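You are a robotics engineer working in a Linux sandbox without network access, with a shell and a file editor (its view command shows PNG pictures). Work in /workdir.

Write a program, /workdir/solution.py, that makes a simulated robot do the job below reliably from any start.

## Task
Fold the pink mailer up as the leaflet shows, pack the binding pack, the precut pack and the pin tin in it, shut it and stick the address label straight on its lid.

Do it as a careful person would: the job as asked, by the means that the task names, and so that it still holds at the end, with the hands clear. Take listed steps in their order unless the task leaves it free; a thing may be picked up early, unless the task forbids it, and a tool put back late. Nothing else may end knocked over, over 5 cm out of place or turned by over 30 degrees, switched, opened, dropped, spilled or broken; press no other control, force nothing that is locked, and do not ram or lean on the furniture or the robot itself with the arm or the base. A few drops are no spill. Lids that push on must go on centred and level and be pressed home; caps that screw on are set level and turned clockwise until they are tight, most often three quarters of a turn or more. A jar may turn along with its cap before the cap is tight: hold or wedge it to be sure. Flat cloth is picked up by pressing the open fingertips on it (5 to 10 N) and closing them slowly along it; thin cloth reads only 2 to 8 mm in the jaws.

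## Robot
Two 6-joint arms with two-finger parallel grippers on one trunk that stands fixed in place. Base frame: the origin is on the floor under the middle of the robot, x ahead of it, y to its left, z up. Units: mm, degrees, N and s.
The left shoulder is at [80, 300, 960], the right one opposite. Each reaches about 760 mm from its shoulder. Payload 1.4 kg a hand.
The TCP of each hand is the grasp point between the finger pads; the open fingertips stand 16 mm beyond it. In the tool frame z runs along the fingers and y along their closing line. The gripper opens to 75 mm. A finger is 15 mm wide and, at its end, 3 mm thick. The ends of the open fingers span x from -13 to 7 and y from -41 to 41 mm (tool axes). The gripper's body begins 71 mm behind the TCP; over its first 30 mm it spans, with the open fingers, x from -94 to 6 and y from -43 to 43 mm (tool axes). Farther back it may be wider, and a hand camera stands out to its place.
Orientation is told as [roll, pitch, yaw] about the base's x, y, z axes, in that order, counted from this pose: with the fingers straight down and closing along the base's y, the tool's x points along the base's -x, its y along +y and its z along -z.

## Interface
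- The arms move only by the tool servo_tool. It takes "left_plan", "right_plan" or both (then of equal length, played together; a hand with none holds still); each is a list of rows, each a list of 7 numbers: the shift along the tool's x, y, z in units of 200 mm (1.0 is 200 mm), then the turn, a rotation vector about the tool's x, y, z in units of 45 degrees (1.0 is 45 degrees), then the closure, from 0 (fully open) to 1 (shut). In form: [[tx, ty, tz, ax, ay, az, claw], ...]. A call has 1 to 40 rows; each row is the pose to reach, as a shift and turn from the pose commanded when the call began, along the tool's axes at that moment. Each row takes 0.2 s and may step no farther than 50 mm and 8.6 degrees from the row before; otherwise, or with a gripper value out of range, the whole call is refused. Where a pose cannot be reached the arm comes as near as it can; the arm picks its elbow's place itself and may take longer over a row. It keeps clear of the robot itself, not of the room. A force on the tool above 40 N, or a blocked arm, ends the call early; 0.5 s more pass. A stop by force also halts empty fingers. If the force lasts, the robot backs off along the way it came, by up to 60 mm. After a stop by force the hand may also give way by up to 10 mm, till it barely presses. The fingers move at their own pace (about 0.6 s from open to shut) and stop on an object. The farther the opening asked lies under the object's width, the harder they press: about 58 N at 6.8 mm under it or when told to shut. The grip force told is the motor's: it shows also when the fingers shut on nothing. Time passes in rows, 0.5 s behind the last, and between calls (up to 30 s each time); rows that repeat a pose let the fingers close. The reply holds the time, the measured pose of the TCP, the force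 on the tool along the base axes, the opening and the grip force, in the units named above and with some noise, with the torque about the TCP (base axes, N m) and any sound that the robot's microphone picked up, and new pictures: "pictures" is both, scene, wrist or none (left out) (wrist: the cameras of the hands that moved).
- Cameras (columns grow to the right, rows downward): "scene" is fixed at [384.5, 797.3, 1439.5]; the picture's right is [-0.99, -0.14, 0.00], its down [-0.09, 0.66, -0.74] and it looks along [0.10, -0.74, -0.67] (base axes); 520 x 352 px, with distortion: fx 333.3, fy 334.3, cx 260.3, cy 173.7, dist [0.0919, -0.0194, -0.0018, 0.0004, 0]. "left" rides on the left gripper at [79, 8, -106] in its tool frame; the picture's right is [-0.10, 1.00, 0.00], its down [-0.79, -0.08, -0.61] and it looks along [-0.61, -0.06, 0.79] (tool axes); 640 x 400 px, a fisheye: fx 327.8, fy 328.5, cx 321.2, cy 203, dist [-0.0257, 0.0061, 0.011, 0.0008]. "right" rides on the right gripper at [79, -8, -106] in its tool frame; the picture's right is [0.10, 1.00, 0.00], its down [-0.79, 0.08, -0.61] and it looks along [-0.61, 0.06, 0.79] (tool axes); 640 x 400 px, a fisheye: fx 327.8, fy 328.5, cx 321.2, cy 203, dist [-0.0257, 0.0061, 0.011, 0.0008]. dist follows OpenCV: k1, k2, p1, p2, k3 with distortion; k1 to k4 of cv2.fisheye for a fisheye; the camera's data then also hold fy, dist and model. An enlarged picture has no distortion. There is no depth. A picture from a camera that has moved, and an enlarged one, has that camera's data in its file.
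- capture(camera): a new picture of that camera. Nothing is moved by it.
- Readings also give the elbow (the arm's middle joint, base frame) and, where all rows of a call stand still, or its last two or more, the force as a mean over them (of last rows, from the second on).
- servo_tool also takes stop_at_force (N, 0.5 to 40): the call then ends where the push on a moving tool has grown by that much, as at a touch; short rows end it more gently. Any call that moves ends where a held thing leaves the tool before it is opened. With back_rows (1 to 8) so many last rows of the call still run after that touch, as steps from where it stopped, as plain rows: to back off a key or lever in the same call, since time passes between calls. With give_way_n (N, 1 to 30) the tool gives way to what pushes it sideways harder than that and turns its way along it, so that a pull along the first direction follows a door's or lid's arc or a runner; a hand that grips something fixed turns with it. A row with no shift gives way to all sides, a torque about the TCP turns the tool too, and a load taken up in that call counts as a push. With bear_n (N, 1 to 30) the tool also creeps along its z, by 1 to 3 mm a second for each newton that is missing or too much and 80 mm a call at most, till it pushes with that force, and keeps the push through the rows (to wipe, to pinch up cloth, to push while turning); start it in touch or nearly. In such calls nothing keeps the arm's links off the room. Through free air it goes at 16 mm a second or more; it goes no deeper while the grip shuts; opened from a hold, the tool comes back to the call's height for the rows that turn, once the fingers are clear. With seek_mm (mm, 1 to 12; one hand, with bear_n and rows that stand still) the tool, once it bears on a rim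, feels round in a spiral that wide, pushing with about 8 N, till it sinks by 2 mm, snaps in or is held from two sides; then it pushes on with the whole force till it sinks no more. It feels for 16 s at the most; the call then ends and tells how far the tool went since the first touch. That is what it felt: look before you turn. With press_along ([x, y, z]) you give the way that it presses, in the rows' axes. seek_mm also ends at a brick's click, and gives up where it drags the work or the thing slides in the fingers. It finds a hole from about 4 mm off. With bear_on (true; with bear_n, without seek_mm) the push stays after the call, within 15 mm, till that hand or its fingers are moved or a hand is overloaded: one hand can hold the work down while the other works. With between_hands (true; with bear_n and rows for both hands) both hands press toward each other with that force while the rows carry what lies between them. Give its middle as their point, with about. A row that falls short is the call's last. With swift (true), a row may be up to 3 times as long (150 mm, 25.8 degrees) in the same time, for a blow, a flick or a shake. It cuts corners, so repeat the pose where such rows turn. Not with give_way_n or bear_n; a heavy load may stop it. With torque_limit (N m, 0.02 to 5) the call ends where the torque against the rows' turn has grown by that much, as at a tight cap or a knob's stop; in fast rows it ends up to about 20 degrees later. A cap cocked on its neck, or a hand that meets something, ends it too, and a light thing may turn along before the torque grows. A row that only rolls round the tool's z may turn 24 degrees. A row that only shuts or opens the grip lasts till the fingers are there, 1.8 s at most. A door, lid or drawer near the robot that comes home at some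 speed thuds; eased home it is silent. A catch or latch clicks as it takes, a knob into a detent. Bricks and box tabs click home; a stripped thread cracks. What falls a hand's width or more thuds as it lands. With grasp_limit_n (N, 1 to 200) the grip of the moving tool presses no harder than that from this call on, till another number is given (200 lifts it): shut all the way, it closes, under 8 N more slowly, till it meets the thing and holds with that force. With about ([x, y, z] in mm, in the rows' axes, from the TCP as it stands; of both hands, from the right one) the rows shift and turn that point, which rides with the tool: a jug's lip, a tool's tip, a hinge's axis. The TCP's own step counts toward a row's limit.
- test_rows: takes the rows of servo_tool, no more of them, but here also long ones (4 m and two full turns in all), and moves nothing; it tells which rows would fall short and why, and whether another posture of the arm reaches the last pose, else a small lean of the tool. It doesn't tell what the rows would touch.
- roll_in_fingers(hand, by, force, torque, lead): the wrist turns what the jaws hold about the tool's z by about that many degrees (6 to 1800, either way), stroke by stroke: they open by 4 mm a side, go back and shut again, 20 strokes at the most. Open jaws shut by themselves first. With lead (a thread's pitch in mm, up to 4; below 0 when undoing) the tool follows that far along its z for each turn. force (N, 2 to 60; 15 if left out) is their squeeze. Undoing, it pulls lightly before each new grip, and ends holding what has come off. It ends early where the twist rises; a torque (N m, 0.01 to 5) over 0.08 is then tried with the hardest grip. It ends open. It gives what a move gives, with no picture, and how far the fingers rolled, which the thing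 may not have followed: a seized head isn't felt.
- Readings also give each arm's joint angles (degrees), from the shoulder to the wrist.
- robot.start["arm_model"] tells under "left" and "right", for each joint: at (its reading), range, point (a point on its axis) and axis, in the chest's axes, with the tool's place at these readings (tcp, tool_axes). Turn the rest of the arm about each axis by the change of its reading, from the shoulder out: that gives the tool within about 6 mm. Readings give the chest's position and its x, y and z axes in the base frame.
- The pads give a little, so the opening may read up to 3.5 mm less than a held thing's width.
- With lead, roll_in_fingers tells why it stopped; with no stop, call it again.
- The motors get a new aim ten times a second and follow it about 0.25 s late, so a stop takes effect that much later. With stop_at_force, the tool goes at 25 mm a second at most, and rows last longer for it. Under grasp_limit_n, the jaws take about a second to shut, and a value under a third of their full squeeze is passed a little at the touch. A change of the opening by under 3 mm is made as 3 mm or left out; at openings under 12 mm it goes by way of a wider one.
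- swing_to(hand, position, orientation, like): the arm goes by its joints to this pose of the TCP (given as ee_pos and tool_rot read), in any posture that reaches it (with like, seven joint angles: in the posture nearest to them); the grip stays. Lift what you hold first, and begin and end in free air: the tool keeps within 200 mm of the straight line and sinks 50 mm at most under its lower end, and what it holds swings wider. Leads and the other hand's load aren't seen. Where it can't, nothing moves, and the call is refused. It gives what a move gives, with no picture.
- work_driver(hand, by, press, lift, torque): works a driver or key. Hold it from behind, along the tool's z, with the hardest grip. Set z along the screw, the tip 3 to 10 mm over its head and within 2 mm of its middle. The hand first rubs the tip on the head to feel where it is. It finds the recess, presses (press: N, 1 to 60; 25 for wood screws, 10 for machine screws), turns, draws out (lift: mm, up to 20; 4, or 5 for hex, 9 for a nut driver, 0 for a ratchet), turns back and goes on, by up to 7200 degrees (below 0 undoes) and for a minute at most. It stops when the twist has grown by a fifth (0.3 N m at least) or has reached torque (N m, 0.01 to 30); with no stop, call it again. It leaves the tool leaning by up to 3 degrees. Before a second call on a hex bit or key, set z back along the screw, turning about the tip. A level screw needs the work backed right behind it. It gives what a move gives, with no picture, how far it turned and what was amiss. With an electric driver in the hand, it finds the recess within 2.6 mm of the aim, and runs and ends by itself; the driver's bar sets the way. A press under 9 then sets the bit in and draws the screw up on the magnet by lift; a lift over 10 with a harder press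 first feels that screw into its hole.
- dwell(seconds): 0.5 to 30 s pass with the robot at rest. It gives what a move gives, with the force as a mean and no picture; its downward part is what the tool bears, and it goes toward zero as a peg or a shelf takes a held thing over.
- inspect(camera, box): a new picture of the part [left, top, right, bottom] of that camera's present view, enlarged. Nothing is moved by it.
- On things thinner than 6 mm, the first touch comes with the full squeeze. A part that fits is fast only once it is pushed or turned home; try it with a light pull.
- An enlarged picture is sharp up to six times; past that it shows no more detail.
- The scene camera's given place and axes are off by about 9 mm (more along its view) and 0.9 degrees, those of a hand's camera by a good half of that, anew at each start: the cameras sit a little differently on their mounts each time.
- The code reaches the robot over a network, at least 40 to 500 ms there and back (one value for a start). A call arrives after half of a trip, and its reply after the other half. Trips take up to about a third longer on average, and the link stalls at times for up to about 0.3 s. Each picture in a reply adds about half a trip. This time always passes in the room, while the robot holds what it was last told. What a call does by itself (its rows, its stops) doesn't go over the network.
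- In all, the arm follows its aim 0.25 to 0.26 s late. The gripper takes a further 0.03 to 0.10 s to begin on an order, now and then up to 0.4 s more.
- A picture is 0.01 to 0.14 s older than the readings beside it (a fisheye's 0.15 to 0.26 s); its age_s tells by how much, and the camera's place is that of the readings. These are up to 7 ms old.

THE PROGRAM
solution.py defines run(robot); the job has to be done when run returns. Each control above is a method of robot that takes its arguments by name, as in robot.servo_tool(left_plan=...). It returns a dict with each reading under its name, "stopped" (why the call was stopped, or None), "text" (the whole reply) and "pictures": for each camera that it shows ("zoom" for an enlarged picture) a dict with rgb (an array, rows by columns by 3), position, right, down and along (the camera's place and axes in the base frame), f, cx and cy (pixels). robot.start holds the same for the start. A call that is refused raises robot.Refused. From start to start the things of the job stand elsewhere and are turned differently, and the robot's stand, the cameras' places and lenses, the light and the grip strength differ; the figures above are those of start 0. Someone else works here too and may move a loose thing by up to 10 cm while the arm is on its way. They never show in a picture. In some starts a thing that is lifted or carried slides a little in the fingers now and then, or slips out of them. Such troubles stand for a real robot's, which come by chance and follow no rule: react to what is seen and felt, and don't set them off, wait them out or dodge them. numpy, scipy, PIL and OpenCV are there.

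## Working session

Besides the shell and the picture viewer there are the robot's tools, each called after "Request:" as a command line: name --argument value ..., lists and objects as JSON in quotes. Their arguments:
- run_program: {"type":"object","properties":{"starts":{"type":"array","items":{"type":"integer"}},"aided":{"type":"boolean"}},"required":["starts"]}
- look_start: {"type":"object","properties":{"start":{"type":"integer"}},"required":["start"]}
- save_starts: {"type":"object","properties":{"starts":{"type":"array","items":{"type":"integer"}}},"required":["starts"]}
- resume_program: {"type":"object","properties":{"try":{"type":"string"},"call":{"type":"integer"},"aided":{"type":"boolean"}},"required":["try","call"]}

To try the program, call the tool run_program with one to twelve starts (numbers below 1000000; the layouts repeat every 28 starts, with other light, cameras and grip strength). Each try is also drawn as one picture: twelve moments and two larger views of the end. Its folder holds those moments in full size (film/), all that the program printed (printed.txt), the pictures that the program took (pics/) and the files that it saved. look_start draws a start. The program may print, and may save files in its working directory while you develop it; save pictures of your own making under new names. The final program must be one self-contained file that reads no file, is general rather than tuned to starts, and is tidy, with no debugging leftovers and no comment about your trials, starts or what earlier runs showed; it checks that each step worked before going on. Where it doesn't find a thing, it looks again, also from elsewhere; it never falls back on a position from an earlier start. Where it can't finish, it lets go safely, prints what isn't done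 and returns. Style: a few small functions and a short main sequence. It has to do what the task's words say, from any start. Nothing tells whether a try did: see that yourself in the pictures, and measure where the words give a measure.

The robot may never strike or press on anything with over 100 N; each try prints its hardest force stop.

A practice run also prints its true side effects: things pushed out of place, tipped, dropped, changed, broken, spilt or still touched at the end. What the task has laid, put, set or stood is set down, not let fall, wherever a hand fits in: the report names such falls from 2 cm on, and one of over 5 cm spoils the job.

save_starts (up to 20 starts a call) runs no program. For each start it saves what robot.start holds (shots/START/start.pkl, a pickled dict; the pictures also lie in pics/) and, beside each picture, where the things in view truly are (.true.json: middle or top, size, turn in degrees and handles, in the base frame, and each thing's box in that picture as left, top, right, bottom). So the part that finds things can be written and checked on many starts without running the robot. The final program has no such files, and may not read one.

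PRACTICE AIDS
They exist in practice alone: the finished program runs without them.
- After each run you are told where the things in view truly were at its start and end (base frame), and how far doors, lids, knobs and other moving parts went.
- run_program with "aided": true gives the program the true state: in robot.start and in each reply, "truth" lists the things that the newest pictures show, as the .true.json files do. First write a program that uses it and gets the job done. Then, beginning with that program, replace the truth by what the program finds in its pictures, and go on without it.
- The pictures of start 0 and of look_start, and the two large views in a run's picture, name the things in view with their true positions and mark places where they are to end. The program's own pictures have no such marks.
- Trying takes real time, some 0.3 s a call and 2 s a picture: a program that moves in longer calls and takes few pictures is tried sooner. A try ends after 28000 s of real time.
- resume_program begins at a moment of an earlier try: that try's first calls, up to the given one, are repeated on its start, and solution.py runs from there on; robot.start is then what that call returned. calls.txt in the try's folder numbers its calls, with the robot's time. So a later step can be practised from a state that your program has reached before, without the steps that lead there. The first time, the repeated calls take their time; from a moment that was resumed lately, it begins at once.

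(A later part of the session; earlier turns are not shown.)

```bash
cd /workdir && cat final/k_packs.py final/l_walls.py
```

```text
# ---------------------------------------------------------------- moving the packs

def grasps(headings, rakes):
    """Tool poses in a pack's frame."""
    return at(7 * UP, lean(*grid(headings, rakes).T))


def grasp_ease(hand, pack, T, grasp):
    things, gap = hand.rig.things(pack), min(pack.width(grasp) + 20, 75)
    return np.min([ease(hand, P, gap, things) for P in (T @ grasp, backed(T @ grasp, 90), lifted(T @ grasp, 40))], 0)


def packing_ease(rig, pack, T):
    """How well the pack can be taken from these poses in the way it goes into the box."""
    return np.max([grasp_ease(rig.hand(pack.side), pack, T, G) for G in grasps(pack.across, [pack.rake])], 0)


def pick(hand, pack, grasp):
    rig, width = hand.rig, pack.width(grasp)
    hand.travel(backed(pack.T @ grasp, 90), min(width + 20, 75))
    expected = pack.T
    if not pack.find([hand_view(hand)], pack.T[:2, 3], (150, 150)):
        find_pack(rig, pack)
    if norm(change(expected, pack.T)) > 25:
        raise Failed(f'the {pack.name} has been moved')
    T = pack.T @ grasp
    hand.reach(backed(T, 25), 3)
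    hand.reach(T)
    if not width - 6 < hand.pinch(12) < width + 3:
        raise Failed(f'the {pack.name} is not between the fingers')
    hand.load, pack.T = functools.partial(put_on_table, hand, pack, grasp, pack.T), None
    hand.move(lifted(T, 20), lifted(T, 40), step=20, careful=True)


def put(hand, pack, grasp, T, height):
    width = pack.width(grasp)
    hand.reach(lifted(T @ grasp, 25), 3, careful=True)
    if hand.opening() < width - 6:
        raise Failed(f'the {pack.name} has slipped out')
    hand.reach(lifted(T @ grasp, 1))
    hand.set_gap(width + 6)
    hand.load = None
    hand.move(lifted(T @ grasp, height), step=20)


def put_on_table(hand, pack, grasp, T):
    hand.travel(lifted(T @ grasp, 45), load=45)
    put(hand, pack, grasp, T, 80)
    pack.T = T
    if not pack.find([hand_view(hand)], T[:2, 3], (60, 60)):
        find_pack(hand.rig, pack)


def free_room(rig, pack, places, busy):
    """How far a pack at these places stays from the busy points, other things and the table's edges."""
    front, left = rig.bench.inside(places)
    others = [other.points() for other in rig.loose_packs() if other is not pack]
    away = cKDTree(np.vstack([busy, *others])[:, :2]).query(places[..., :2])[0]
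    return np.min([away, rig.bench.room(places), front + 15, abs(left) + 20], 0) - norm(pack.size[:2]) / 2


def park(rig, pack, busy):
    """Moves a pack to where it is out of the way and easy to take."""
    if pack.T is None:
        find_pack(rig, pack)
    if min(free_room(rig, pack, pack.T[:3, 3], busy) / 25, packing_ease(rig, pack, pack.T)) > 0.6:
        return
    places = grid(range(220, 720, 20), range(-560, 640, 20), [TABLE])
    room = np.minimum(free_room(rig, pack, places, busy) / 25, 1.5)
    roomy = room >= min(1, np.sort(room)[-60])
    T = lying(*places[roomy, :2].T[..., None], np.arange(0, 360, 30))
    worth = np.minimum(room[roomy, None], packing_ease(rig, pack, T))
    worth = np.minimum(worth, 1.5) - norm(T[..., :3, 3] - pack.T[:3, 3]) / 1000
    order = np.argsort(-worth, None)[:300]
    T, worth, options = T.reshape(-1, 4, 4)[order], worth.ravel()[order], []
    for hand, grasp in itertools.product(rig.hands, grasps(range(0, 360, 90), (0, 15, 30, 45))):
        if pack.width(grasp) < 62:
            scores = np.minimum(grasp_ease(hand, pack, T, grasp), min(grasp_ease(hand, pack, pack.T, grasp), 1.5))
            scores = np.minimum(scores, worth) + 0.1 * (scores + worth) - pack.width(grasp) / 500
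            options.append((scores.max(), hand, grasp, T[scores.argmax()]))
    _, hand, grasp, goal = max(options, key=lambda option: option[0])
    hand.other.rest()
    pick(hand, pack, grasp)
    put_on_table(hand, pack, grasp, goal)


def clear_table(rig):
    """Moves the packs out of the way of the blank and the hands."""
    spaces = [STAGES[name].space(rig, M) for name, M in rig.places.items()]
    swept = apply(drag_path(rig, rig.places['front'], ()), SURFACE[::3]).reshape(-1, 3)
    for pack in rig.packs:
        attempt(rig, park, pack, np.vstack([*spaces, swept]))


# ---------------------------------------------------------------- dragging the flat blank

DRAG_SPOTS = np.array([(s * u, v, 0) for s in (1, -1) for u, v in (
    (190, 0), (124, 30), (124, -30), (115, 86), (115, -86), (110, 185), (50, -90), (50, 205), (50, 150), (50, 90),
    (50, 262), (60, 30), (60, -30), (15, 0))])


def drag_path(rig, goal, packs):
    """Poses that lead the mailer to the goal, in a bow round whatever stands on the table."""
    tree = cKDTree(np.vstack([rig.bench.feet] + [pack.points() for pack in packs])[:, :2])
    outline = placed(folded(rig.box.angles), RIM_PANEL[::5], RIM[::5])
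    first, last, t = rig.box.M @ pose(HEART), goal @ pose(HEART), np.linspace(0, 1, 25)[:, None]
    turn, best = wrapped(yaw_of(last) - yaw_of(first)), (np.inf, None)
    for *bow, turn in grid(*[range(-120, 121, 40)] * 2, (turn, turn - 360 * np.sign(turn))):
        hearts = first[:3, 3] * (1 - t) + last[:3, 3] * t + vec(*bow, 0) * np.minimum(1.5 * sin(180 * t), 1)
        path = lying(*hearts[:, :2].T, yaw_of(first) + turn * t[:, 0]) @ pose(-HEART)
        rim = apply(path, outline)
        room = tree.query(rim[..., :2], distance_upper_bound=25)[0].min(1)
        room = np.min([room, rig.bench.inside(hearts)[0] - 70, 590 - hearts[:, 0]], 0)
        way = np.r_[0, norm(np.diff(rim, axis=0)).max(1).cumsum()]
        wanted = np.minimum(np.minimum(room[0] + 0.15 * way, room[-1] + 0.15 * (way[-1] - way)), 25)
        best = min(best, (way[-1] + 40 * np.maximum(wanted - room, 0).mean(), path), key=lambda tried: tried[0])
    return best[1]


def drag_tracks(rig, path):
    """How well the hands can follow two spots of the blank along a path, their common tilt, and the spots' tracks."""
    tracks, things, options = np.swapaxes(apply(path, DRAG_SPOTS), 0, 1), rig.things(rig.box), []
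    apart = (tracks[:, None, :, 1] - tracks[:, :, 1]).min(2)
    for tilt in (-3, 10, 22):
        scores = [np.minimum(ease(hand, at(tracks, lean(-25 * hand.side, tilt)), 0, things) - 0.3,
                             (rig.bench.inside(tracks)[0] - 15) / 20).min(1) for hand in rig.hands]
        worth = np.minimum(np.minimum(np.minimum.outer(*scores), (apart - 110) / 30), 1)
        best = np.unravel_index((worth + norm(DRAG_SPOTS[:, None] - DRAG_SPOTS) / 500).argmax(), worth.shape)
        options.append((worth[best] - tilt / 60, tilt, dict(zip(rig.hands, tracks[list(best)]))))
    return max(options, key=lambda option: option[0])


def drag(rig, tilt, tracks):
    """Drags the blank with the shut fingers of both hands, pressed on it, along their tracks."""
    aims, count = {hand: track[0] for hand, track in tracks.items()}, len(tracks[rig.left])
    bear = {'bear_n': 1.5, 'press_along': (lean(0, tilt).T @ -UP).tolist()}

    def above(hand, height):
        return at(aims[hand] + height * UP, lean(-25 * hand.side, tilt))

    def go(heights, **options):
        rig.move({hand: [above(hand, height) for height in heights] for hand in rig.hands}, **options)

    def tip(hand):
        return apply(hand.pose(), TIP) * (1, 1, 0) + TABLE * UP

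    for hand in sorted(rig.hands, key=lambda hand: hand.side * (tip(hand) - aims[hand])[1]):
        hand.travel(above(hand, 50), 0)
    go((15, 0), step=15)
    go((0,), hold=5, **bear)
    tracks = {hand: track + tip(hand) - track[0] for hand, track in tracks.items()}
    for k in range(1, count + 7):
        lags = {hand: track[min(k, count - 1)] - tip(hand) for hand, track in tracks.items()}
        if k >= count and max(map(norm, lags.values())) < 4:
            break
        aims = {hand: aims[hand] + lag * min(0.8, 35 / (norm(lag) + 1e-9)) for hand, lag in lags.items()}
        go((0,), step=4, hold=1, **bear)
    aims = {hand: tip(hand) for hand in rig.hands}
    go((5, 60), step=15)
    for hand in rig.hands:
        hand.settle()


def drag_to_edge(rig):
    """Drags the blank, stroke by stroke, to where its front wall can be raised."""
    stage, goal = STAGES['front'], rig.places['front']
    enough = min(stage.ease(rig, goal), 1) - 0.6
    for count in range(10):
        look(rig)
        if stage.ease(rig, rig.box.M) > enough - count / 30 and overhanging(rig.bench, rig.box.M) > 0.4:
            return
        path = drag_path(rig, goal, rig.loose_packs())
        way = np.r_[0, norm(np.diff(apply(path, DRAG_SPOTS[[1, 16]]), axis=0)).max(1).cumsum()]
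        strokes = []
        for length in np.minimum(way[-1], (200, 130, 70)):
            part = path[abs(way - np.linspace(0, length, int(length / 30) + 2)[:, None]).argmin(1)]
            worth, *stroke = drag_tracks(rig, np.array([*part[:-1], between(part[0], part[-1], 1.1, HEART)]))
            strokes.append((worth + length / 300, stroke, part[-1]))
        _, stroke, end = max(strokes, key=lambda option: option[0])
        drag(rig, *stroke)
        rig.box.M = end
    raise Failed('the blank could not be dragged to the edge of the table')


# ---------------------------------------------------------------- holding the mailer

def approach(hand, T, gap, load=0):
    """Goes to a pose in the mailer's frame and looks from there; follows the mailer if it has been moved."""
    for _ in range(3):
        hand.travel(hand.rig.box.M @ T, gap, load)
        views = look(hand.rig, hand)
        if norm(change(hand.target(), hand.rig.box.M @ T)) < 25:
            return views
    raise Failed('the mailer does not stay in its place')


def holds(hand, name):
    return hand.hold is not None and hand.hold[0] == name


def take_hold(hand, name, grip, gap=30, way=60, thickness=1.4):
    """Takes hold of the mailer; grip gives the tool's pose in the mailer's frame for the creases' angles."""
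    box = hand.rig.box
    if holds(hand, name):
        return
    release(hand)
    approach(hand, backed(grip(box.angles), way), gap)
    hand.reach(backed(box.M @ grip(box.angles), way - 20), 3)
    hand.reach(box.M @ grip(box.angles))
    if not 0.5 * thickness < hand.pinch(25) < thickness + 2:
        raise Failed(f'the {hand.name} hand missed the {name}')
    hand.hold, hand.grip = (name, gap, way), inv(box.M) @ hand.target()


def release(hand):
    if hand.hold:
        (_, gap, way), hand.hold, T = hand.hold, None, hand.rig.box.M @ hand.grip
        hand.move(T, (T, gap), hold=2)
        hand.move(backed(T, way), step=20)


def carry(hand, goal):
    """Slides the held mailer to another place."""
    box = hand.rig.box
    if norm(change(box.M, goal)) > 10:
        path = drag_path(hand.rig, goal, hand.rig.loose_packs())
        hand.move(*lifted(path[2::2] @ hand.grip, 3), goal @ hand.grip, hold=1)
        box.M = goal


def bear(hand, force):
    """Presses the held mailer on the table."""
    hand.move(hand.loaded(hand.rig.box.M @ hand.grip, -force * UP), step=10, hold=1)


def sweep(first, last, step):
    return np.linspace(first, last, int(abs(last - first) / step) + 2)


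def check(box, name, low, high):
    if not low <= box.angles[name] <= high:
        raise Failed(f'the {name} crease stands at {box.angles[name]:.0f} degrees')


# ---------------------------------------------------------------- the front and back walls

def tipping(rig):
    """Where the left hand presses on the overhanging corner, and the attitude that keeps it clear of the stand."""
    corner = apply(inv(rig.bench.frame) @ rig.box.M, CORNER)
    corner[0] = max(corner[0], -20)
    corner, attitudes = apply(rig.bench.frame, corner), lean(*grid(range(180, 226, 15), (10, 20, 30), (60, 75, 90)).T)
    scores = np.min([ease(rig.left, at(corner + height * UP, attitudes), 0, rig.things()) for height in (40, -20)], 0)
    return corner, attitudes[(np.minimum(scores, 1.5) - attitudes[:, 2, 2]).argmax()]


def tip_blank(rig, corner, attitude):
    """Presses the overhanging corner down until the front wall is off the table; returns the blank's pose then."""
    left, M, push = rig.left, rig.box.M, None
    sagging = {'left outer': -6, 'left top': -11, 'left inner': -11}
    left.reach(at(corner + 8 * UP, attitude))
    for first, last in ((0, 32), (37, 44)):
        turns = rig.bench.frame @ pose(R=rot(Y, -sweep(first, last, 9))) @ inv(rig.bench.frame)
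        push = left.steer([(at(p, attitude), 0, XYZ) for p in apply(turns, corner)], push=push, limit=5, within=2.5, hold=1)
        guesses = [M @ pose(-7 * X) @ about(220 * X, Y, roll) @ about(290 * Y, X, -pitch) for roll in (1, 3) for pitch in (2, 5)]
        views = [scene_view(rig, rig.box.points()), hand_view(rig.right)]
        seen = max((Estimate(views, guess, rig.box.angles | sagging, (10, 10, 10, 4, 4, 4), dict.fromkeys(sagging, 4), 20)
                    for guess in guesses), key=lambda e: e.seen)
        note_tip(rig, M, seen)
        if seen.agreement > 0.45 and apply(seen.M, FRONT.point(61, 0))[2] > TABLE + (16 if first else 24):
            return seen.M
    raise Failed('the blank did not tip')


def get_under_front(rig):
    """Slips the right hand's fingers under the front wall while the left hand tips the blank."""
    left, right, box = rig.left, rig.right, rig.box
    drag_to_edge(rig)
    left.rest()
    right.travel(box.M @ under_front(-45, 30), 0)
    left.travel(lifted(at(*tipping(rig)), 40), 0)
    look(rig, left, right)
    if overhanging(rig.bench, box.M) < 0:
        raise Failed('the blank has been moved')
    corner, attitude = tipping(rig)
    raised = tip_blank(rig, corner, attitude)
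    M = lying(*raised[:2, 3], yaw_of(raised))
    right.reach(M @ under_front(-20))
    right.reach(M @ under_front(20))
    right.reach(M @ under_front(20, 18))
    left.move(at(corner, attitude), at(corner + 50 * UP, attitude), step=5)
    box.M = between(box.M, M, 0.5)
    box.expect({'front': 20}, 8)


def fold_front(rig):
    left, right, box = rig.left, rig.right, rig.box
    look(rig)
    if box.angles['front'] < 13:
        get_under_front(rig)
    else:
        start = front_stop(box.angles['front'], min(0.4 * box.angles['front'], 25))[0]
        approach(right, pose((0, -45, 15)) @ start, 0)
        right.move(box.M @ pose(-30 * Y) @ start, box.M @ start, step=10)
    left.travel(lifted(box.M @ FLOOR_PRESS, 60), 0)
    left.move(box.M @ FLOOR_PRESS, left.loaded(box.M @ FLOOR_PRESS, -22 * UP), step=10, hold=1)
    look(rig, left, right)
    check(box, 'front', 10, 100)
    stops = [front_stop(angle) for angle in sweep(box.angles['front'], 142, 13)]
    box.expect({'front': 45}, 20)
    right.steer(stops, box.M, limit=8, within=5)
    note_peak(rig)
    rig.wait(30)
    right.move(*[box.M @ front_stop(angle)[0] for angle in sweep(130, 70, 12)], box.M @ front_stop(70, 25)[0], step=15)
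    left.move(box.M @ FLOOR_PRESS, lifted(box.M @ FLOOR_PRESS, 90), step=15)
    box.expect({'front': 82}, 8)
    look(rig, left, right)
    check(box, 'front', 68, 100)
    left.rest()


def take_front(rig, name, grip):
    """Takes hold of the front wall as it leans, and sets it upright."""
    right, box = rig.right, rig.box

    def leaning(angles):
        return about(FRONT.origin, X, 88 - angles['front']) @ grip

    if not holds(right, name):
        release(right)
        box.expect({'front': min(box.angles['front'], 84)}, 7)
        take_hold(right, name, leaning)
        right.grip = about(FRONT.origin, X, box.angles['front'] - 88) @ right.grip
        right.move(box.M @ right.grip)
    box.expect({'front': 88}, 3)


def hold_front(rig, place):
    """Has the right hand hold the front wall, with the mailer at one of its places."""
    right, things = rig.right, rig.things(rig.box)
    if not right.hold and ease(right, rig.box.M @ FRONT_GRIP, 30, things) < 0.8:
        path = drag_path(rig, place, rig.loose_packs())
        take_front(rig, 'middle of the front wall', FIRST_GRIP)
        carry(right, path[np.minimum(*(ease(right, path @ grip, 30, things) for grip in (FIRST_GRIP, FRONT_GRIP))).argmax()])
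    take_front(rig, 'front wall', FRONT_GRIP)
    carry(right, place)


def take_lid(rig):
    """Tips the blank by its front wall, takes the lid's corner and lays the floor down again."""
    left, right, box = rig.left, rig.right, rig.box
    back, lid = box.angles['back'], box.angles['lid']
    share = np.clip(1 - back / 20, 0, 1)
    raised = box.M @ tipped(1, 16 * share, 5 * share)
    left.travel(lifted(backed(raised @ lid_grip(back, lid), 90), 60 * share), 55)
    right.move(raised @ right.grip, step=10, hold=2)
    left.move(backed(raised @ lid_grip(back, lid), 90))
    views = [scene_view(rig, apply(raised, surface(box.angles))), hand_view(left)]
    seen = Estimate(views, raised, box.angles, (6, 6, 6, 4, 4, 3), {'front': 3, 'back': 3, 'lid': 3}, 20)
    note_tip(rig, raised, seen)
    left.reach(seen.M @ lid_grip(seen.angles['back'], seen.angles['lid']))
    if not 0.7 < left.pinch(58) < 3.5:
        raise Failed('the left hand missed the lid')
    ts = np.linspace(0.1, 1, 10)
    lowered = [box.M @ tipped(1, 16 * share * (1 - t * t), 5 * share * (1 - t)) for t in ts]
    rig.move({left: [M @ lid_grip(back + 35 * share * t, lid + 5 * share * t) for M, t in zip(lowered, ts)],
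              right: [M @ right.grip for M in lowered]})


def fold_back(rig, peak=166):
    left, right, box = rig.left, rig.right, rig.box
    if box.angles['back'] >= 83:
        return
    hold_front(rig, rig.places['back'])
    look(rig)
    take_lid(rig)
    bear(right, 12)
    keys = [key for key in BACK_FOLD if key[0] > box.angles['back']] + [(peak - 6, -84), (peak, -86)]
    box.expect({'back': 45, 'lid': -20}, 20)
    left.steer([(lid_grip(*key), 0, [Y, UP]) for key in keys], box.M, limit=10, within=6)
    note_peak(rig)
    rig.wait(30)
    left.steer([(lid_grip(*key), 0, [Y, UP]) for key in ((150, -72), (130, -56), (110, -40), (97, -25))], box.M, limit=10, within=6)
    T = box.M @ lid_grip(92, -30)
    left.move(T, (T, 50), hold=2)
    left.move(backed(T, 100))
    box.expect({'back': 90, 'lid': -40}, 8)
    box.expect({'left back ear': -25, 'right back ear': -25}, 12)
    look(rig, left)
    check(box, 'back', 83, 104)


# ---------------------------------------------------------------- the ears and the side walls

def push_ear(hand, wall, peak):
    rig, box, name = hand.rig, hand.rig.box, f'{hand.name} {wall} ear'

    def stop(*where):
        return ear_stop(hand.side, wall, box.angles, *where)

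    first = box.angles[name]
    start = box.M @ (stop(first, 48, 22) if first < 30 else stop(first, 40, 14))[0]
    hand.travel(lifted(backed(start, 60), 40), 0)
    hand.move(backed(start, 60), start, step=20)
    stops, leave = [stop(angle) for angle in (*sweep(first, peak, 17), peak)], [stop(a)[0] for a in (peak - 30, 100, 65)]
    box.expect({name: 45}, 25)
    hand.steer(stops, box.M)
    note_peak(rig)
    rig.wait(30)
    hand.move(*box.M @ leave, backed(box.M @ leave[-1], 70))
    box.expect({name: 86}, 8)
    box.expect({wall: box.angles[wall]}, 4)
    look(rig, hand)


def fold_ear(hand, wall):
    box, name, peak = hand.rig.box, f'{hand.name} {wall} ear', 150
    for _ in range(4):
        if box.angles[name] < 84:
            push_ear(hand, wall, peak)
            peak = min(peak + np.clip((89 - box.angles[name]) / 0.6, 6, 18), 178)
    check(box, name, 80, 108)


def get_under_side(hand):
    """Slips the fingers under the flat side wall while the other hand tips the mailer."""
    rig, box, side, holder = hand.rig, hand.rig.box, hand.side, hand.other
    hand.travel(lifted(box.M @ beside_wall(side, 150, 12), 80), 0)
    hand.move(box.M @ beside_wall(side, 150, 12), step=20)
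    holder.move(box.M @ tipped(side, 8, 2, 150 if side > 0 else 93) @ holder.grip, step=10, hold=2)
    note_peak(rig)
    hand.move(box.M @ beside_wall(side, 107, 6), step=15)
    rig.move({hand: [box.M @ roll_stop(side, *key)[0] for key in ROLL_KEYS[:2]],
              holder: [box.M @ holder.grip, holder.loaded(box.M @ holder.grip, -8 * UP)]}, step=10)


def lock_side(hand):
    """Squeezes the rolled wall and presses it down until its tabs click into the floor."""
    rig, M, side = hand.rig, hand.rig.box.M, hand.side
    rig.heard = ''
    hand.move((M @ wall_grip(side, 14), 0), hold=6, grasp_limit_n=30)
    for force in (8, 12, 15, 20):
        if rig.heard.count('click') < 2:
            hand.move(hand.loaded(M @ wall_grip(side, 12), -force * UP), step=4, hold=3, grasp_limit_n=5)
    hand.move(M @ wall_grip(side, 10), (M @ wall_grip(side, 10), 22), hold=1)
    hand.move(lifted(M @ wall_grip(side), 65), step=15)


def fold_side(hand):
    rig, box, side = hand.rig, hand.rig.box, hand.side
    creases = [side_name(side) + part for part in ('outer', 'top', 'inner')]
    get_under_side(hand)
    note_peak(rig)
    keys = np.vstack([np.linspace(a, b, 5)[1:] for a, b in zip(ROLL_KEYS[2:], ROLL_KEYS[3:])])
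    box.expect(dict.fromkeys(creases, 30), 15)
    hand.steer([roll_stop(side, *key) for key in keys], box.M, step=12)
    note_peak(rig)
    lock_side(hand)
    if 'click' in rig.heard:
        box.expect(dict.fromkeys([*creases, f'{hand.name} front ear', f'{hand.name} back ear', 'front', 'back'], 90), 2)
    look(rig, hand)
    check(box, creases[0], 82, 98)


def build_side(rig, side):
    """Folds one side's ears in and rolls its wall over them, while the other hand holds the mailer."""
    hand = rig.hand(side)
    if side > 0:
        hold_front(rig, rig.places['left'])
    else:
        hold_wall(rig.left, rig.places['right'])
    bear(hand.other, 8)
    look(rig, hand)
    fold_ear(hand, 'front')
    fold_ear(hand, 'back')
    if not all(75 < rig.box.angles[side_name(side) + part] < 105 for part in ('outer', 'inner')):
        fold_side(hand)


def hold_wall(hand, place):
    """Has a hand hold its locked side wall, with the mailer at a place."""
    take_hold(hand, 'side wall', lambda angles: wall_grip(hand.side), 28, 65, 6)
    release(hand.other)
    hand.other.rest()
    carry(hand, place)
```

```bash
cd /workdir && cat final/m_lid.py final/n_label.py final/z_main.py final/dev.py
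```

```text
# ---------------------------------------------------------------- packing

def place_box(rig):
    """Has the open box stand free where it can be packed and shut."""
    stage, place = STAGES['lid'], rig.places['lid']
    look(rig)
    if stage.ease(rig, rig.box.M) < min(stage.ease(rig, place), 1) - 0.5:
        hold_wall(rig.left, place)
    release(rig.left)


def lies_in_box(hand, pack):
    views = approach(hand, lifted(slot(pack), 100), hand.gap)
    inside = apply(hand.rig.box.M, level(np.arange(-84, 85, 2), np.arange(-54, 55, 2), 16))
    return max(view.plan(pack.shows(view), inside).mean() for view in views) > 0.03


def stow(rig, pack):
    """Puts a pack into its slot in the box."""
    hand = rig.hand(pack.side)
    place_box(rig)
    hand.other.rest()
    if pack.T is None:
        if lies_in_box(hand, pack):
            return
        find_pack(rig, pack)
    if packing_ease(rig, pack, pack.T) < 0.2:
        park(rig, pack, rig.box.points())
        hand.other.rest()
    grasp = max(grasps(pack.across, [pack.rake]), key=lambda G: grasp_ease(hand, pack, pack.T, G))
    pick(hand, pack, grasp)
    approach(hand, lifted(slot(pack), 95), 0, 45)
    put(hand, pack, grasp, rig.box.M @ slot(pack) @ inv(grasp), 100)
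    if not lies_in_box(hand, pack):
        raise Failed(f'the {pack.name} is not in the box')


# ---------------------------------------------------------------- the lid

def hold_lid(rig, lid):
    """Has the left hand hold the lid, across its flat wing, at this angle."""
    left, box = rig.left, rig.box
    if not left.hold:
        rig.right.rest()
        place_box(rig)
        take_hold(left, 'lid', lambda angles: lid_clamp(angles['lid']), 40, 90)
    left.move(*[box.M @ lid_clamp(angle) for angle in sweep(box.angles['lid'], lid, 8)], step=15, hold=1)
    left.grip = lid_clamp(lid)
    left.reach(box.M @ left.grip, 3)
    box.expect({'lid': lid}, 4)


def wrap_flap(hand, name, peak):
    """Pushes a flap of the lid round with one finger, and pinches it over against the other."""
    rig, box, holder = hand.rig, hand.rig.box, hand.other
    approach(hand, *flap_entry(name, box.angles)[0])
    angles, held = box.angles, inv(holder.pose()) @ box.M
    hand.move(*[(box.M @ T, gap) for T, gap in flap_entry(name, angles)], step=20)
    box.expect({name: 45}, 25)
    stops = [flap_stop(name, angles, a, np.interp(a, (peak - 35, peak - 5), (26, 0))) for a in sweep(angles[name], peak, 15)]
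    hand.steer(stops, lambda: holder.pose() @ held, limit=5, within=5)
    note_peak(rig)
    rig.wait(30)
    leave = [(box.M @ T, gap) for T, gap, _ in (flap_stop(name, angles, share * peak) for share in (0.86, 0.7, 0.52))]
    hand.move(*leave, (backed(leave[-1][0], 45), 74), step=15)
    box.expect({name: 0.6 * peak}, 8)
    box.expect({'lid': angles['lid']}, 4)
    look(rig, hand)


def fold_flap(hand, name, wanted):
    box, peak = hand.rig.box, wanted / 0.6
    for _ in range(4):
        if box.angles[name] < wanted - 6:
            wrap_flap(hand, name, peak)
            peak = min(peak + np.clip((wanted - box.angles[name]) / 0.6, 5, 15), 175)
    check(box, name, wanted - 8, 115)


def fold_tuck(rig):
    hold_lid(rig, 15)
    fold_flap(rig.right, 'tuck', 70)


def fold_right_wing(rig):
    hold_lid(rig, -8)
    fold_flap(rig.right, 'right wing', 92)


def fold_left_wing(rig):
    look(rig)
    take_hold(rig.right, 'tuck', lambda angles: tuck_clamp(angles['lid'], angles['tuck']), 40, 55)
    release(rig.left)
    fold_flap(rig.left, 'left wing', 92)


def hook_lid(rig):
    """Pinches the tuck in against the lid, and leads it down behind the front wall."""
    right, box = rig.right, rig.box
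    T, gap, _ = hook_stop(box.angles['lid'], box.angles['tuck'], 18, 6)
    approach(right, backed(T, 25), gap)
    lid, tuck = box.angles['lid'], box.angles['tuck']
    T, gap, _ = hook_stop(lid, tuck, 18, 6)
    right.move((box.M @ T, gap), step=15, hold=1)
    pinched = np.clip(60, lid, lid + 29)
    stops = [hook_stop(lid + (pinched - lid) * t * t, tuck + (119 - tuck) * min(1.3 * t, 1), 18 * (1 - t))
             for t in (0.25, 0.45, 0.62, 0.8, 1)]
    box.expect({'lid': 45}, 25)
    right.steer(stops + [hook_stop(angle, 119, 0) for angle in sweep(pinched, 72, 9)[1:]], box.M, limit=3, within=3, step=8)
    note_peak(rig)


def shut(rig):
    right, box = rig.right, rig.box
    rig.left.rest()
    release(right)
    box.expect({'lid': box.angles['lid']}, 8)
    look(rig, right)
    if box.angles['lid'] < 70:
        hook_lid(rig)
    else:
        approach(right, lifted(lid_press(73)[0], 20), 40)
    pad, T = finger(-27), box.M @ lid_press(90)[0]
    right.steer([lid_press(angle) for angle in (73, 75, 78, 83, 90)], box.M, limit=3, within=3, point=pad, step=8)
    for force in (4, 8, 14):
        right.move(right.loaded(T, -force * UP, pad), hold=2)
    right.move(T, lifted(T, 90), step=15)
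    box.expect({'lid': 90}, 8)
    box.expect({'tuck': 90}, 4)
    rig.wait(10)
    look(rig, right)
    check(box, 'lid', 85, 97)


# ---------------------------------------------------------------- the label

def label_pattern(height, band, front):
    """Points in a band about the label's outline, from a place near its front on: weighted up inside, down outside."""
    step = band / 3
    points = grid(np.arange(-54 + step / 2, 54, step), np.arange(69 - step / 2, front, -step), [height])
    outside = (abs(points[:, :2]) - (30, 45)).max(1)
    points, inside = points[abs(outside) < band], outside[abs(outside) < band] < 0
    return points, np.where(inside, 1 / inside.sum(), -1 / (~inside).sum())


def whiteness(view, height):
    """What sets the label off from the dark feeder, or from the pink lid."""
    return np.clip((view.light / view.bright - 0.5) / 0.3 if height == FEEDER else 1 - view.pink / (2 * PINK), 0, 1)


def fit_label(views, L, height):
    """The pose near L of the label at this height, and how well its edges stand out there."""
    images = [whiteness(view, height) for view in views]
    for band, span in ((18, 24), (9, 8), (4.5, 3), (4.5, 1)):
        L, score = search_near(views, images, *label_pattern(height, band, -15 if height == FEEDER else -69), L, span, 0.6 * span)
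    return L, score / len(views)


def label_roll(hand, L):
    """The roll of the hand with which the label is best taken."""
    return max((90, -90), key=lambda roll: min(hand.solve(lifted(L, FEEDER) @ label_grasp(roll))[1], 12))


def search_label(view, places, yaws):
    return search([view], [whiteness(view, FEEDER)], *label_pattern(FEEDER, 24, -15), places, yaws)[0]


def find_label(rig):
    """Looks for the label on its feeder, and makes sure of it from near by."""
    right = rig.right
    for view in overviews(rig):
        L = search_label(view, grid(range(380, 800, 12), range(-560, 100, 12)), range(-150, -29, 10))
        for _ in range(3):
            T = backed(lifted(L, FEEDER) @ at(0 * UP, lean(90, 42, label_roll(right, L))), 115)
            if right.solve(T)[1] < 0:
                break
            right.travel(T, 75)
            near, guess = hand_view(right), L
            L = search_label(near, L[:2, 3] + grid(*[range(-110, 111, 10)] * 2), yaw_of(L) + np.arange(-30, 31, 10))
            L, score = fit_label([near], L, FEEDER)
            note_label(rig, L, score)
            if score > 0.65 and norm(change(guess, L)) < 30:
                return L
    raise Failed('the label was not found')


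def take_label(rig):
    """Peels the label off by its free end; returns the roll that the hand holds it with."""
    right, L = rig.right, find_label(rig)
    roll = label_roll(right, L)

    def beside(back, height=0):
        return L @ pose((0, -back, FEEDER + height)) @ label_grasp(roll)

    right.travel(beside(35, 45), 75)
    L, score = fit_label([hand_view(right)], L, FEEDER)
    note_label(rig, L, score)
    if score < 0.45:
        raise Failed('the label has been moved')
    right.move((beside(35), 26), step=15)
    right.reach(beside(35))
    right.reach(beside(0))
    if right.pinch(25) < 0.2:
        raise Failed('the label is not between the fingers')
    right.load = functools.partial(lay_label, right, lifted(L, FEEDER), roll)
    right.move(beside(4, 10), beside(10, 25), beside(20, 60), step=6, careful=True)
    return roll


def lay_label(hand, place, roll):
    """Lays the held label down, its far end first."""
    hand.travel(place @ label_stop(roll, 70), load=70)
    hand.load = None
    for height in (55, 42, 35, 27, 20, 13):
        hand.reach(place @ label_stop(roll, height))
        note_label(hand.rig)


def press_label(hand, u, v):
    T = hand.rig.box.M @ label_press(u, v)
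    hand.move(lifted(T, 20), T, hand.loaded(T, -6 * UP), step=10, hold=2)
    return [T, lifted(T, 20)]


def stick_label(rig):
    """Lays the label on the lid, where the left hand holds it down while the right one lets go."""
    left, right, box = rig.left, rig.right, rig.box
    for hand in rig.hands:
        hand.rest()
    if fit_label(look(rig), box.M, LID)[1] > 0.4:
        return
    roll = take_label(rig)
    left.travel(backed(box.M @ label_press(0, 25), 130), 75)
    approach(right, lifted(label_stop(roll, 85), LID), 0, 70)
    look(rig, left)
    if right.opening() < 0.2:
        raise Failed('the label has slipped out')
    lay_label(right, lifted(box.M, LID), roll)
    left.travel(lifted(box.M @ label_press(0, 25), 40), 0)
    off = press_label(left, 0, 25)
    T = right.target()
    right.set_gap(6, hold=3)
    right.move(*[pose(box.M[:3, :3] @ way) @ T for way in ((0, -22, 0), (30, -28, 10), (80, -28, 27))], step=6)
    right.rest()
    left.move(*off, step=10)


def smooth_label(rig):
    approach(rig.left, lifted(label_press(18, 32), 50), 0)
    for u, v in ((18, 32), (-18, 32), (-18, 0), (0, 0), (18, 0), (18, -32), (-18, -32), (0, -35)):
        rig.left.move(*press_label(rig.left, u, v), step=10)


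def check_label(rig):
    box = rig.box
    box.expect({'lid': 90}, 8)
    views = approach(rig.left, backed(label_press(0, 0), 120), 75)
    if box.angles['lid'] < 86:
        shut(rig)
        rig.right.rest()
        views = approach(rig.left, backed(label_press(0, 0), 120), 75)
    L, score = fit_label(views, box.M, LID)
    u, v, *_, turn = change(box.M, L)
    note_label(rig, L, score)
    if score < 0.4:
        raise Failed('the label is not seen on the lid')
    if abs(turn) > 5 or abs(u) > 20 or abs(v) > 12:
        raise Failed(f'the label sits {np.hypot(u, v):.0f} mm off the middle and {abs(turn):.0f} degrees askew')


# ---------------------------------------------------------------- the job

def let_go(rig):
    """Sets down what the hands carry, opens them, draws them back from whatever they touch and takes them to their rests."""
    for hand in rig.hands:
        with contextlib.suppress(Failed):
            if hand.load and hand.opening() > 0.2:
                hand.load()
        T, hand.hold, hand.load = hand.pose(), None, None
        with contextlib.suppress(Failed):
            hand.move(T, (T, min(hand.opening() + 15, 75)), hold=2)
            hand.move(*[P for P in (backed(T, 30), lifted(backed(T, 60), 20)) if ease(hand, P, 0, NOTHING) > 0.3] or [T])
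        hand.settle()
    for hand in rig.hands:
        with contextlib.suppress(Failed):
            hand.rest()


def look_anew(rig):
    """Finds out how the mailer lies after a mishap."""
    try:
        look(rig)
    except Failed:
        rig.box.M = find_mailer(rig, rig.box.angles, 0.55)
        look(rig)


def attempt(rig, step, *arguments, tries=4):
    """Does a step, and does it anew if it fails."""
    for count in range(tries):
        try:
            if count and rig.bench:
                look_anew(rig)
            return step(rig, *arguments)
        except (Failed, rig.robot.Refused, ValueError) as trouble:
            print(trouble)
            let_go(rig)
    raise Failed(f'{step.__name__} failed {tries} times')


def job(rig):
    return [('find the mailer', calibrate),
            ('find the packs', plan),
            ('move the packs aside', clear_table),
            ('raise the front wall', fold_front),
            ('raise the back wall', fold_back),
            ('build the left wall', build_side, 1),
            ('build the right wall', build_side, -1),
            *[(f'pack the {pack.name}', stow, pack) for pack in rig.packs],
            ('fold the tuck', fold_tuck),
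            ('fold the right wing', fold_right_wing),
            ('fold the left wing', fold_left_wing),
            ('shut the lid', shut),
            ('stick the label on', stick_label),
            ('press the label down', smooth_label),
            ('check lid and label', check_label)]


def run(robot):
    rig = Rig(robot)
    steps = job(rig)
    with contextlib.suppress(Failed):
        while steps:
            attempt(rig, *steps[0][1:])
            del steps[0]
    let_go(rig)
    print('Not done: ' + ', '.join(step[0] for step in steps) if steps else 'The mailer is packed, shut and labelled.')

# ======== development harness (not part of the final program) ========
import resource, sys, builtins, pickle, glob, time, traceback, os, json
np.set_printoptions(precision=1, suppress=True, linewidth=220)
LOGF = None
def say(*a):
    global LOGF
    LOGF = LOGF or open('out.txt', 'w')
    builtins.print(*a, file=LOGF, flush=True)

TNAMES = {'front wall': 'front', 'back wall': 'back', 'tuck flap': 'tuck', 'lid': 'lid'}
for s_ in ('left', 'right'):
    TNAMES.update({s_ + ' outer wall': s_ + ' outer', s_ + ' wall top': s_ + ' top', s_ + ' inner wall': s_ + ' inner', s_ + ' front ear': s_ + ' front ear', s_ + ' back ear': s_ + ' back ear', s_ + ' lid wing': s_ + ' wing'})

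class Dev:
    n = 0; truth = {}; fresh = {}; log = []; rig = None; looks = []

_call = Rig.call
def dev_call(self, tool, **kw):
    Dev.n += 1; Dev.rig = self
    if Dev.n > 1500: raise RuntimeError('too many calls')
    r = _call(self, tool, **kw)
    for t in r.get('truth') or []:
        k = t['name'].replace('pink mailer ', ''); Dev.truth[k] = t; Dev.fresh[k] = Dev.n
    odd = {k: r[k] for k in r if r[k] is not None and (k in ('heard', 'stopped') or 'out of reach' in k or 'leant' in k)}
    if odd: say(f'   [{Dev.n}] ***', str(odd)[:200])
    Dev.log.append((Dev.n, tool, {k: v for k, v in kw.items() if 'plan' not in k}, {k: v for k, v in r.items() if k not in ('pictures', 'text')}, {h.name: (h.aim.copy(), h.gap) for h in self.hands}))
    return r
Rig.call = dev_call

_photograph = photograph
def photograph(rig, camera, reply):
    v = _photograph(rig, camera, reply)
    v.note = dict(n=Dev.n, camera=camera, T=v.T.copy(), tint=rig.tints[camera], hands=[(h.joints(), h.opening()) for h in rig.hands])
    return v

def true_box():
    m = Dev.truth.get('pink mailer')
    if not m: return None, {}
    return lying(*m['centre'][:2], m['yaw']), {TNAMES[k]: t['now'] for k, t in Dev.truth.items() if k in TNAMES}

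def off(M, T): return vec(*(M[:2, 3] - T[:2, 3]), wrapped(yaw_of(M) - yaw_of(T)))

def print(*a): say(f'   [{Dev.n}] !!!', *a)
def short(k): return ''.join(w[0] for w in k.split()) if ' ' in k else k
def report(rig, tag=''):
    M, A = true_box(); m = Dev.truth['pink mailer']
    say(f'[{Dev.n}] {tag} true', np.int32([*m['centre'], m['yaw'], m['tilt']]), 'off', off(rig.box.M, M), ' '.join(f'{short(k)}={v:.0f}' + (f'({rig.box.angles[k]:.0f})' if abs(rig.box.angles[k] - v) > 3 else '') for k, v in A.items() if abs(v - rig.box.angles[k]) > 3 or abs(v) > 2.5 and (abs(v - 90) > 3.5 or k.split()[-1] in ('wing', 'tuck', 'lid'))))
def peek(rig, tag=''):
    scene_view(rig, rig.box.points()); report(rig, 'peek ' + tag)
_look = look
def look(rig, *a, **k):
    try:
        return _look(rig, *a, **k)
    except Failed:
        report(rig, 'LOOK FAILED'); raise
def note_look(rig, seen): report(rig, f'look {seen.seen}/{seen.agreement:.2f}')

def note_peak(rig):
    import inspect; peek(rig, inspect.stack()[1].function)
def note_label(rig, L=None, score=0):
    if L is None: hand_view(rig.left)
    t = Dev.truth['address label']; M = true_box()[0]
    say(f'[{Dev.n}] label', t['centre'], t['yaw'], 'tilt', t['tilt'], 'in box', apply(inv(M), t['centre']), wrapped(t['yaw'] - yaw_of(M)).round(1), *([] if L is None else ['off', off(L, lying(*t['centre'][:2], t['yaw'])), f'{score:.2f}']), 'gap', rig.right.opening())
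def true_pose():
    M, A = true_box(); F = folded(A); names = [k for k in TNAMES if Dev.fresh.get(k, -9) >= Dev.n - 3 and 'wing' not in k and 'ear' not in k]
    def middle(k): o = np.array(PANELS[k][3]); return vec(*(o.min(0) + o.max(0)) / 2, 1)
    P = np.array([(0, 0, 1)] + [apply(F[NAMES.index(TNAMES[k])], middle(TNAMES[k])) for k in names]); Q = np.array([Dev.truth[k]['centre'] for k in ['pink mailer'] + names])
    return M @ nudge(least_squares(lambda x: (apply(M @ nudge(x), P) - Q).ravel(), np.zeros(6)).x)
def note_tip(rig, guess, seen):
    T = true_pose()
    report(rig, f'tip {seen.seen}/{seen.agreement:.2f} seen {change(guess, seen.M)} true {change(guess, T)} front z {apply(seen.M, FRONT.point(61, 0))[2] - TABLE:.0f} ({apply(T, FRONT.point(61, 0))[2] - TABLE:.0f})')

class Pickler(pickle.Pickler):
    def persistent_id(self, o):
        if o is Dev.rig.robot: return 'robot'
        if isinstance(o, (type, type(say))) and globals().get(o.__name__) is o and o.__module__ == say.__module__: return o.__name__
class Unpickler(pickle.Unpickler):
    def persistent_load(self, k): return self.robot if k == 'robot' else globals()[k]

def checkpoint(rig, k):
    rig.reply = {a: b for a, b in rig.reply.items() if a != 'pictures'}
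    with open(f'state{Dev.n}.pkl', 'wb') as f: Pickler(f).dump((rig, k, Dev.n, Dev.truth, Dev.fresh))
    with open('states.txt', 'a') as f: builtins.print(Dev.n, *signature(rig.reply), file=f)

def signature(r): return np.r_[r['time_s'], r['left_ee_pos'], r['right_ee_pos']]
def state_for(start):
    found = [(round(norm(row[1:] - signature(start)) / 3), -int(f.split('/')[-2][:3]), f.replace('states.txt', f'state{int(row[0])}.pkl'))
             for f in glob.glob('/workdir/runs/*/states.txt') for row in np.loadtxt(f, ndmin=2)]
    say('resumed', min(found)); return min(found)[2]

def run(robot):
    t0 = time.process_time(); first = 0
    if robot.start['time_s'] > 5:
        u = Unpickler(open(state_for(robot.start), 'rb')); u.robot = robot
        rig, first, Dev.n, Dev.truth, Dev.fresh = u.load(); patch(rig)
    else:
        rig = Rig(robot)
    Dev.rig = rig
    for t in robot.start.get('truth') or []: Dev.truth[t['name'].replace('pink mailer ', '')] = t
    try:
        for k, (name, *step) in enumerate(job(rig)):
            if k < first: continue
            attempt(rig, *step, tries=TRIES)
            say(f'== {k} {name} done: call {Dev.n} t={rig.reply["time_s"]:.0f} cpu={time.process_time() - t0:.0f} mem={resource.getrusage(0).ru_maxrss // 1024}')
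            checkpoint(rig, k + 1)
            if k == UNTIL: break
        else: let_go(rig); peek(rig, 'END')
    except Exception as e:
        say(f'== FAILED in {name} at call {Dev.n}:', repr(e), [f'{f.name}:{f.lineno}' for f in traceback.extract_tb(e.__traceback__)][1:])
    finally:
        pickle.dump((Dev.log, Dev.looks), open('log.pkl', 'wb'))

RESUME = UNTIL = None
def patch(rig): pass
_put = put
def put(hand, pack, grasp, T, height):
    _put(hand, pack, grasp, T, height)
    hand_view(hand); t = Dev.truth[pack.name]
    say(f'[{Dev.n}] put', pack.name, hand.name, np.int32([*T[:2, 3], yaw_of(T)]), 'true', t['centre'], t['tilt'], 'in box', apply(inv(true_box()[0]), t['centre']))
_plan = plan
def plan(rig):
    _plan(rig); say(rig.bench.edge, rig.bench.end, [(k, np.int32([*M[:2,3],yaw_of(M)]).tolist(), round(float(STAGES[k].ease(rig,M)),1)) for k,M in rig.places.items()])
TRIES = 3
def print(*a):
    e = sys.exc_info()[1]
    say(f'   [{Dev.n}] !!!', *a, [f'{f.name}:{f.lineno}' for f in traceback.extract_tb(e.__traceback__)][1:] if e else '')
_drag_to_edge = drag_to_edge
```

```bash
cd /workdir && cat tools/fails.sh tools/out.sh; cat tools/pics.py; cat tools/rigs.py; cat tools/off.py; cat tools/chain.py; nproc; free -g
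```

```text
#!/bin/bash
# tools/fails.sh RUN : last finished step before each trouble
cd /workdir; tools/out.sh $1 '==|!!!|\*\*\*|END' ${2:-170} | grep -v "click" | sed -e 's/ done: call//' -e 's/hand out of reach, approached as far as the arm can/OOR/' | awk '/^== [0-9]/{last=$0; next} {if(last)print last; last=""; print} END{if(last)print last}'
#!/bin/bash
# tools/out.sh RUN [grep pattern] : out.txt of all starts of a run
cd /workdir; for d in runs/$(printf %03d $1)_start*; do echo "--- $d"; grep -E "${2:-.}" $d/out.txt | cut -c1-${3:-220}; done
exec(open('/workdir/tools/off.py').read())
run,st=int(sys.argv[1]),int(sys.argv[2]); ns=list(map(int,sys.argv[3:]))
d=rdir(run,st); log=pickle.load(open(d+'/log.pkl','rb'))[0]
caps=[(e[0],e[2]['camera']) for e in log if e[1] in('capture','inspect')]
ims=[]
for n in ns:
    k,cam=min(caps,key=lambda c:abs(c[0]-n)); p=pic(d,k); im=p['rgb']
    if cam!='scene': im=im[::-1,::-1].copy()
    s=520/im.shape[1]; ims.append(tagged(cv2.resize(im,None,fx=s,fy=s),f'{k} {cam}'))
sheet(ims,3)
exec(open('/workdir/tools/off.py').read())
def planned():
    """start -> rig just after planning, from the newest run that has it"""
    out={}
    for d in sorted(glob.glob('/workdir/runs/0[6-9]*_start*')+glob.glob('/workdir/runs/1*_start*')):
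        run=int(d.split('/')[-1][:3]); st=int(d.split('start')[1])
        if run<67 or not os.path.exists(d+'/out.txt'): continue
        for line in open(d+'/out.txt'):
            if line.startswith('== 1 '): out[st]=(run,int(line.split('call ')[1].split()[0]))
    return {st:state(run,st,n)[0] for st,(run,n) in sorted(out.items())}
def ez(rig,M,pairs):
    out=[]; things=cKDTree(rig.bench.points())
    for pair in pairs:
        poses=[(h,M@T) for h,T in zip(rig.hands,pair) if T is not None]
        s=[]
        for h,T in poses:
            q,m=h.solve(T); _,room,st=h.room(q,30,things); s.append(f'{h.name[0]}{m:.0f}/{min(st,99):.0f}'+(f'/t{room:.0f}' if room<20 else ''))
        if len(poses)==2: s.append(f'g{arm_gap(*(h.shapes(h.solve(T)[0]) for h,T in poses)):.0f}')
        out.append(' '.join(s))
    return ' | '.join(out)
def top(rig,Ms=(),angles=FLAT):
    im=np.full((300,480,3),40,np.uint8)
    dots(im,apply(rig.bench.frame,grid([0],np.arange(-600,rig.bench.end,5),[0])),(200,200,200))
    dots(im,apply(rig.bench.frame,grid(np.arange(0,600,5),[rig.bench.end],[0])),(120,120,120))
    dots(im,rig.bench.feet,(0,200,200))
    for p in rig.loose_packs(): dots(im,p.points(),(255,255,0))
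    dots(im,apply(rig.box.M,RIM[::2]),(120,80,80))
    for M,c in zip(Ms,((255,100,100),(100,255,100),(100,100,255),(255,100,255),(255,255,255))): dots(im,apply(M,placed(folded(angles),RIM_PANEL,RIM)[::2]),c)
    return im
# offline helpers: rebuild rigs / views from a run folder
import sys; sys.path.insert(0,'/workdir')
import solution as S
from solution import *
print=builtins.print
from PIL import Image
exec(open('/workdir/tools/truths.py').read())
np.set_printoptions(precision=2,suppress=True,linewidth=200)
def rdir(run,start): return f'/workdir/runs/{run:03d}_start{start}'
def pic(d,n):
    log=pickle.load(open(d+'/log.pkl','rb'))[0]; ns=[e[0] for e in log if e[1] in('capture','inspect')]
    fs=sorted(glob.glob(f'{d}/pics/*.png'),key=lambda f:int(os.path.basename(f).split('_')[0]))
    f=fs[ns.index(n)-len(ns)]
    p=json.load(open(f[:-4]+'.json')); p['rgb']=np.array(Image.open(f).convert('RGB'))
    return p
def fresh_rig(start):
    class R: pass
    R.start=pickle.load(open(f'/workdir/shots/{start}/start.pkl','rb'))
    return Rig(R)
def state(run,start,n):
    u=Unpickler(open(f'{rdir(run,start)}/state{n}.pkl','rb')); u.robot=None
    return u.load()
def shots(run,start,rig,lo=0,hi=1e9):
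    d=rdir(run,start); log=pickle.load(open(d+'/log.pkl','rb'))[0]
    for n,tool,kw,r,aims in log:
        if 'left_ee_pos' in r: rig.reply=r
        if tool in('capture','inspect') and lo<=n<=hi:
            yield n,kw['camera'],S._photograph(rig,kw['camera'],{'pictures':{'p':pic(d,n)}}),r
def overlay(v,edges=None,scale=1):
    im=v.rgb.copy(); im[v.open<.5]=im[v.open<.5]*.6+(0,0,70)
    im=cv2.resize(im,None,fx=scale,fy=scale)
    if edges is not None and len(edges.index):
        for p,f,o in zip(v.project(edges.points),edges.found,edges.outer):
            cv2.circle(im,np.int32((p+.5)*scale).tolist(),1,((0,255,0) if o else (0,255,255)) if f else ((255,0,0) if o else (255,160,0)),-1)
    return im[::-1,::-1].copy() if v.fisheye else im
def sheet(ims,cols,scale=1,name='a'):
    ims=[cv2.resize(i,None,fx=scale,fy=scale,interpolation=cv2.INTER_AREA) for i in ims]
    h=max(i.shape[0] for i in ims);w=max(i.shape[1] for i in ims)
    M=np.zeros((h*((len(ims)+cols-1)//cols),w*min(cols,len(ims)),3),np.uint8)
    for k,i in enumerate(ims): M[k//cols*h:k//cols*h+i.shape[0],k%cols*w:k%cols*w+i.shape[1]]=i
    Image.fromarray(M).save(f'/workdir/view/{name}.png')
def tagged(im,t):
    cv2.putText(im,str(t),(3,16),0,.55,(255,255,0),2); return im
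def states(run,s): return sorted(int(f.split('state')[1][:-4]) for f in glob.glob(rdir(run,s)+'/state*.pkl'))
def px(p): return np.int32(np.c_[(650-p[...,1].ravel()),(900-p[...,0].ravel())]*0.37)
def dots(im,p,c):
    for a in px(p): cv2.circle(im,a.tolist(),1,c,-1)
def hand_cloud(gap=0):
    P=[]
    for z in np.arange(18,-52,-3.):
        lo=np.interp(-z,(-18,35,48),(-5,-55,-94)); th=np.interp(-z,(-18,4,28,50),(3,6.5,14,22))
        P+=[(x,s*(gap/2+y),z) for x in np.linspace(lo,7,int((7-lo)/8)+2) for y in (0,th if True else 0) for s in (1,-1)]
    P+=[(x,y,z) for x in np.linspace(-96,6,10) for y in np.linspace(-43,43,7) for z in (-58,-82)]
    P+=[(-44+28*cos(a),28*sin(a),z) for a in range(0,360,30) for z in (-90,-110,-130,-150,-180)]
    P+=[(x,y,z) for x in (64,79,94) for y in (-20,0,20) for z in (-100,-130)]+[(x,0,-110) for x in (0,20,40)]
    return np.array(P)
exec(open('/workdir/tools/off.py').read())
run,st,lo,hi=map(int,sys.argv[1:5]); h=sys.argv[5]; side=1 if h=='left' else -1
rig=state(run,st,[n for n in states(run,st) if n<=lo][-1])[0]; Dev.rig=rig; hand=rig.hand(side)
log=pickle.load(open(rdir(run,st)+'/log.pkl','rb'))[0]
est=[l for l in open(rdir(run,st)+'/out.txt') if 'get_under_side' in l and abs(int(l[1:4])-lo)<12][0]
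offs=np.array(est.split('off [')[1].split(']')[0].split(),float); M=None; A={}
for n,tool,kw,r,aims in log:
    T={t['name'].replace('pink mailer ',''):t for t in r.get('truth') or []}
    A|={k:t.get('now') for k,t in T.items()}
    if 'pink mailer' in T: m=T['pink mailer']; M=lying(m['centre'][0]+offs[0],m['centre'][1]+offs[1],m['yaw']+offs[2])
    if lo<=n<=hi and 'left_ee_pos' in r:
        rig.reply=r; g=hand.opening(); P=inv(M)@hand.pose(); Q=inv(M)@hand.forward(hand.joints(aims[h][0]))
        f=lambda P,s:(lambda p:np.int32([93.3-abs(p[0]),p[2]]))(apply(P,finger(s*side*g/2)))
        print(n,'gap',g,'pad',f(P,-1),'aim',f(Q,-1),'other',f(P,1),[A.get(h+k) for k in (' outer wall',' wall top',' inner wall')],np.int32([*m['centre'],m['tilt']]))
2
               total        used        free      shared  buff/cache   available
Mem:               3           0           3           0           0           3
Swap:              0           0           0
```

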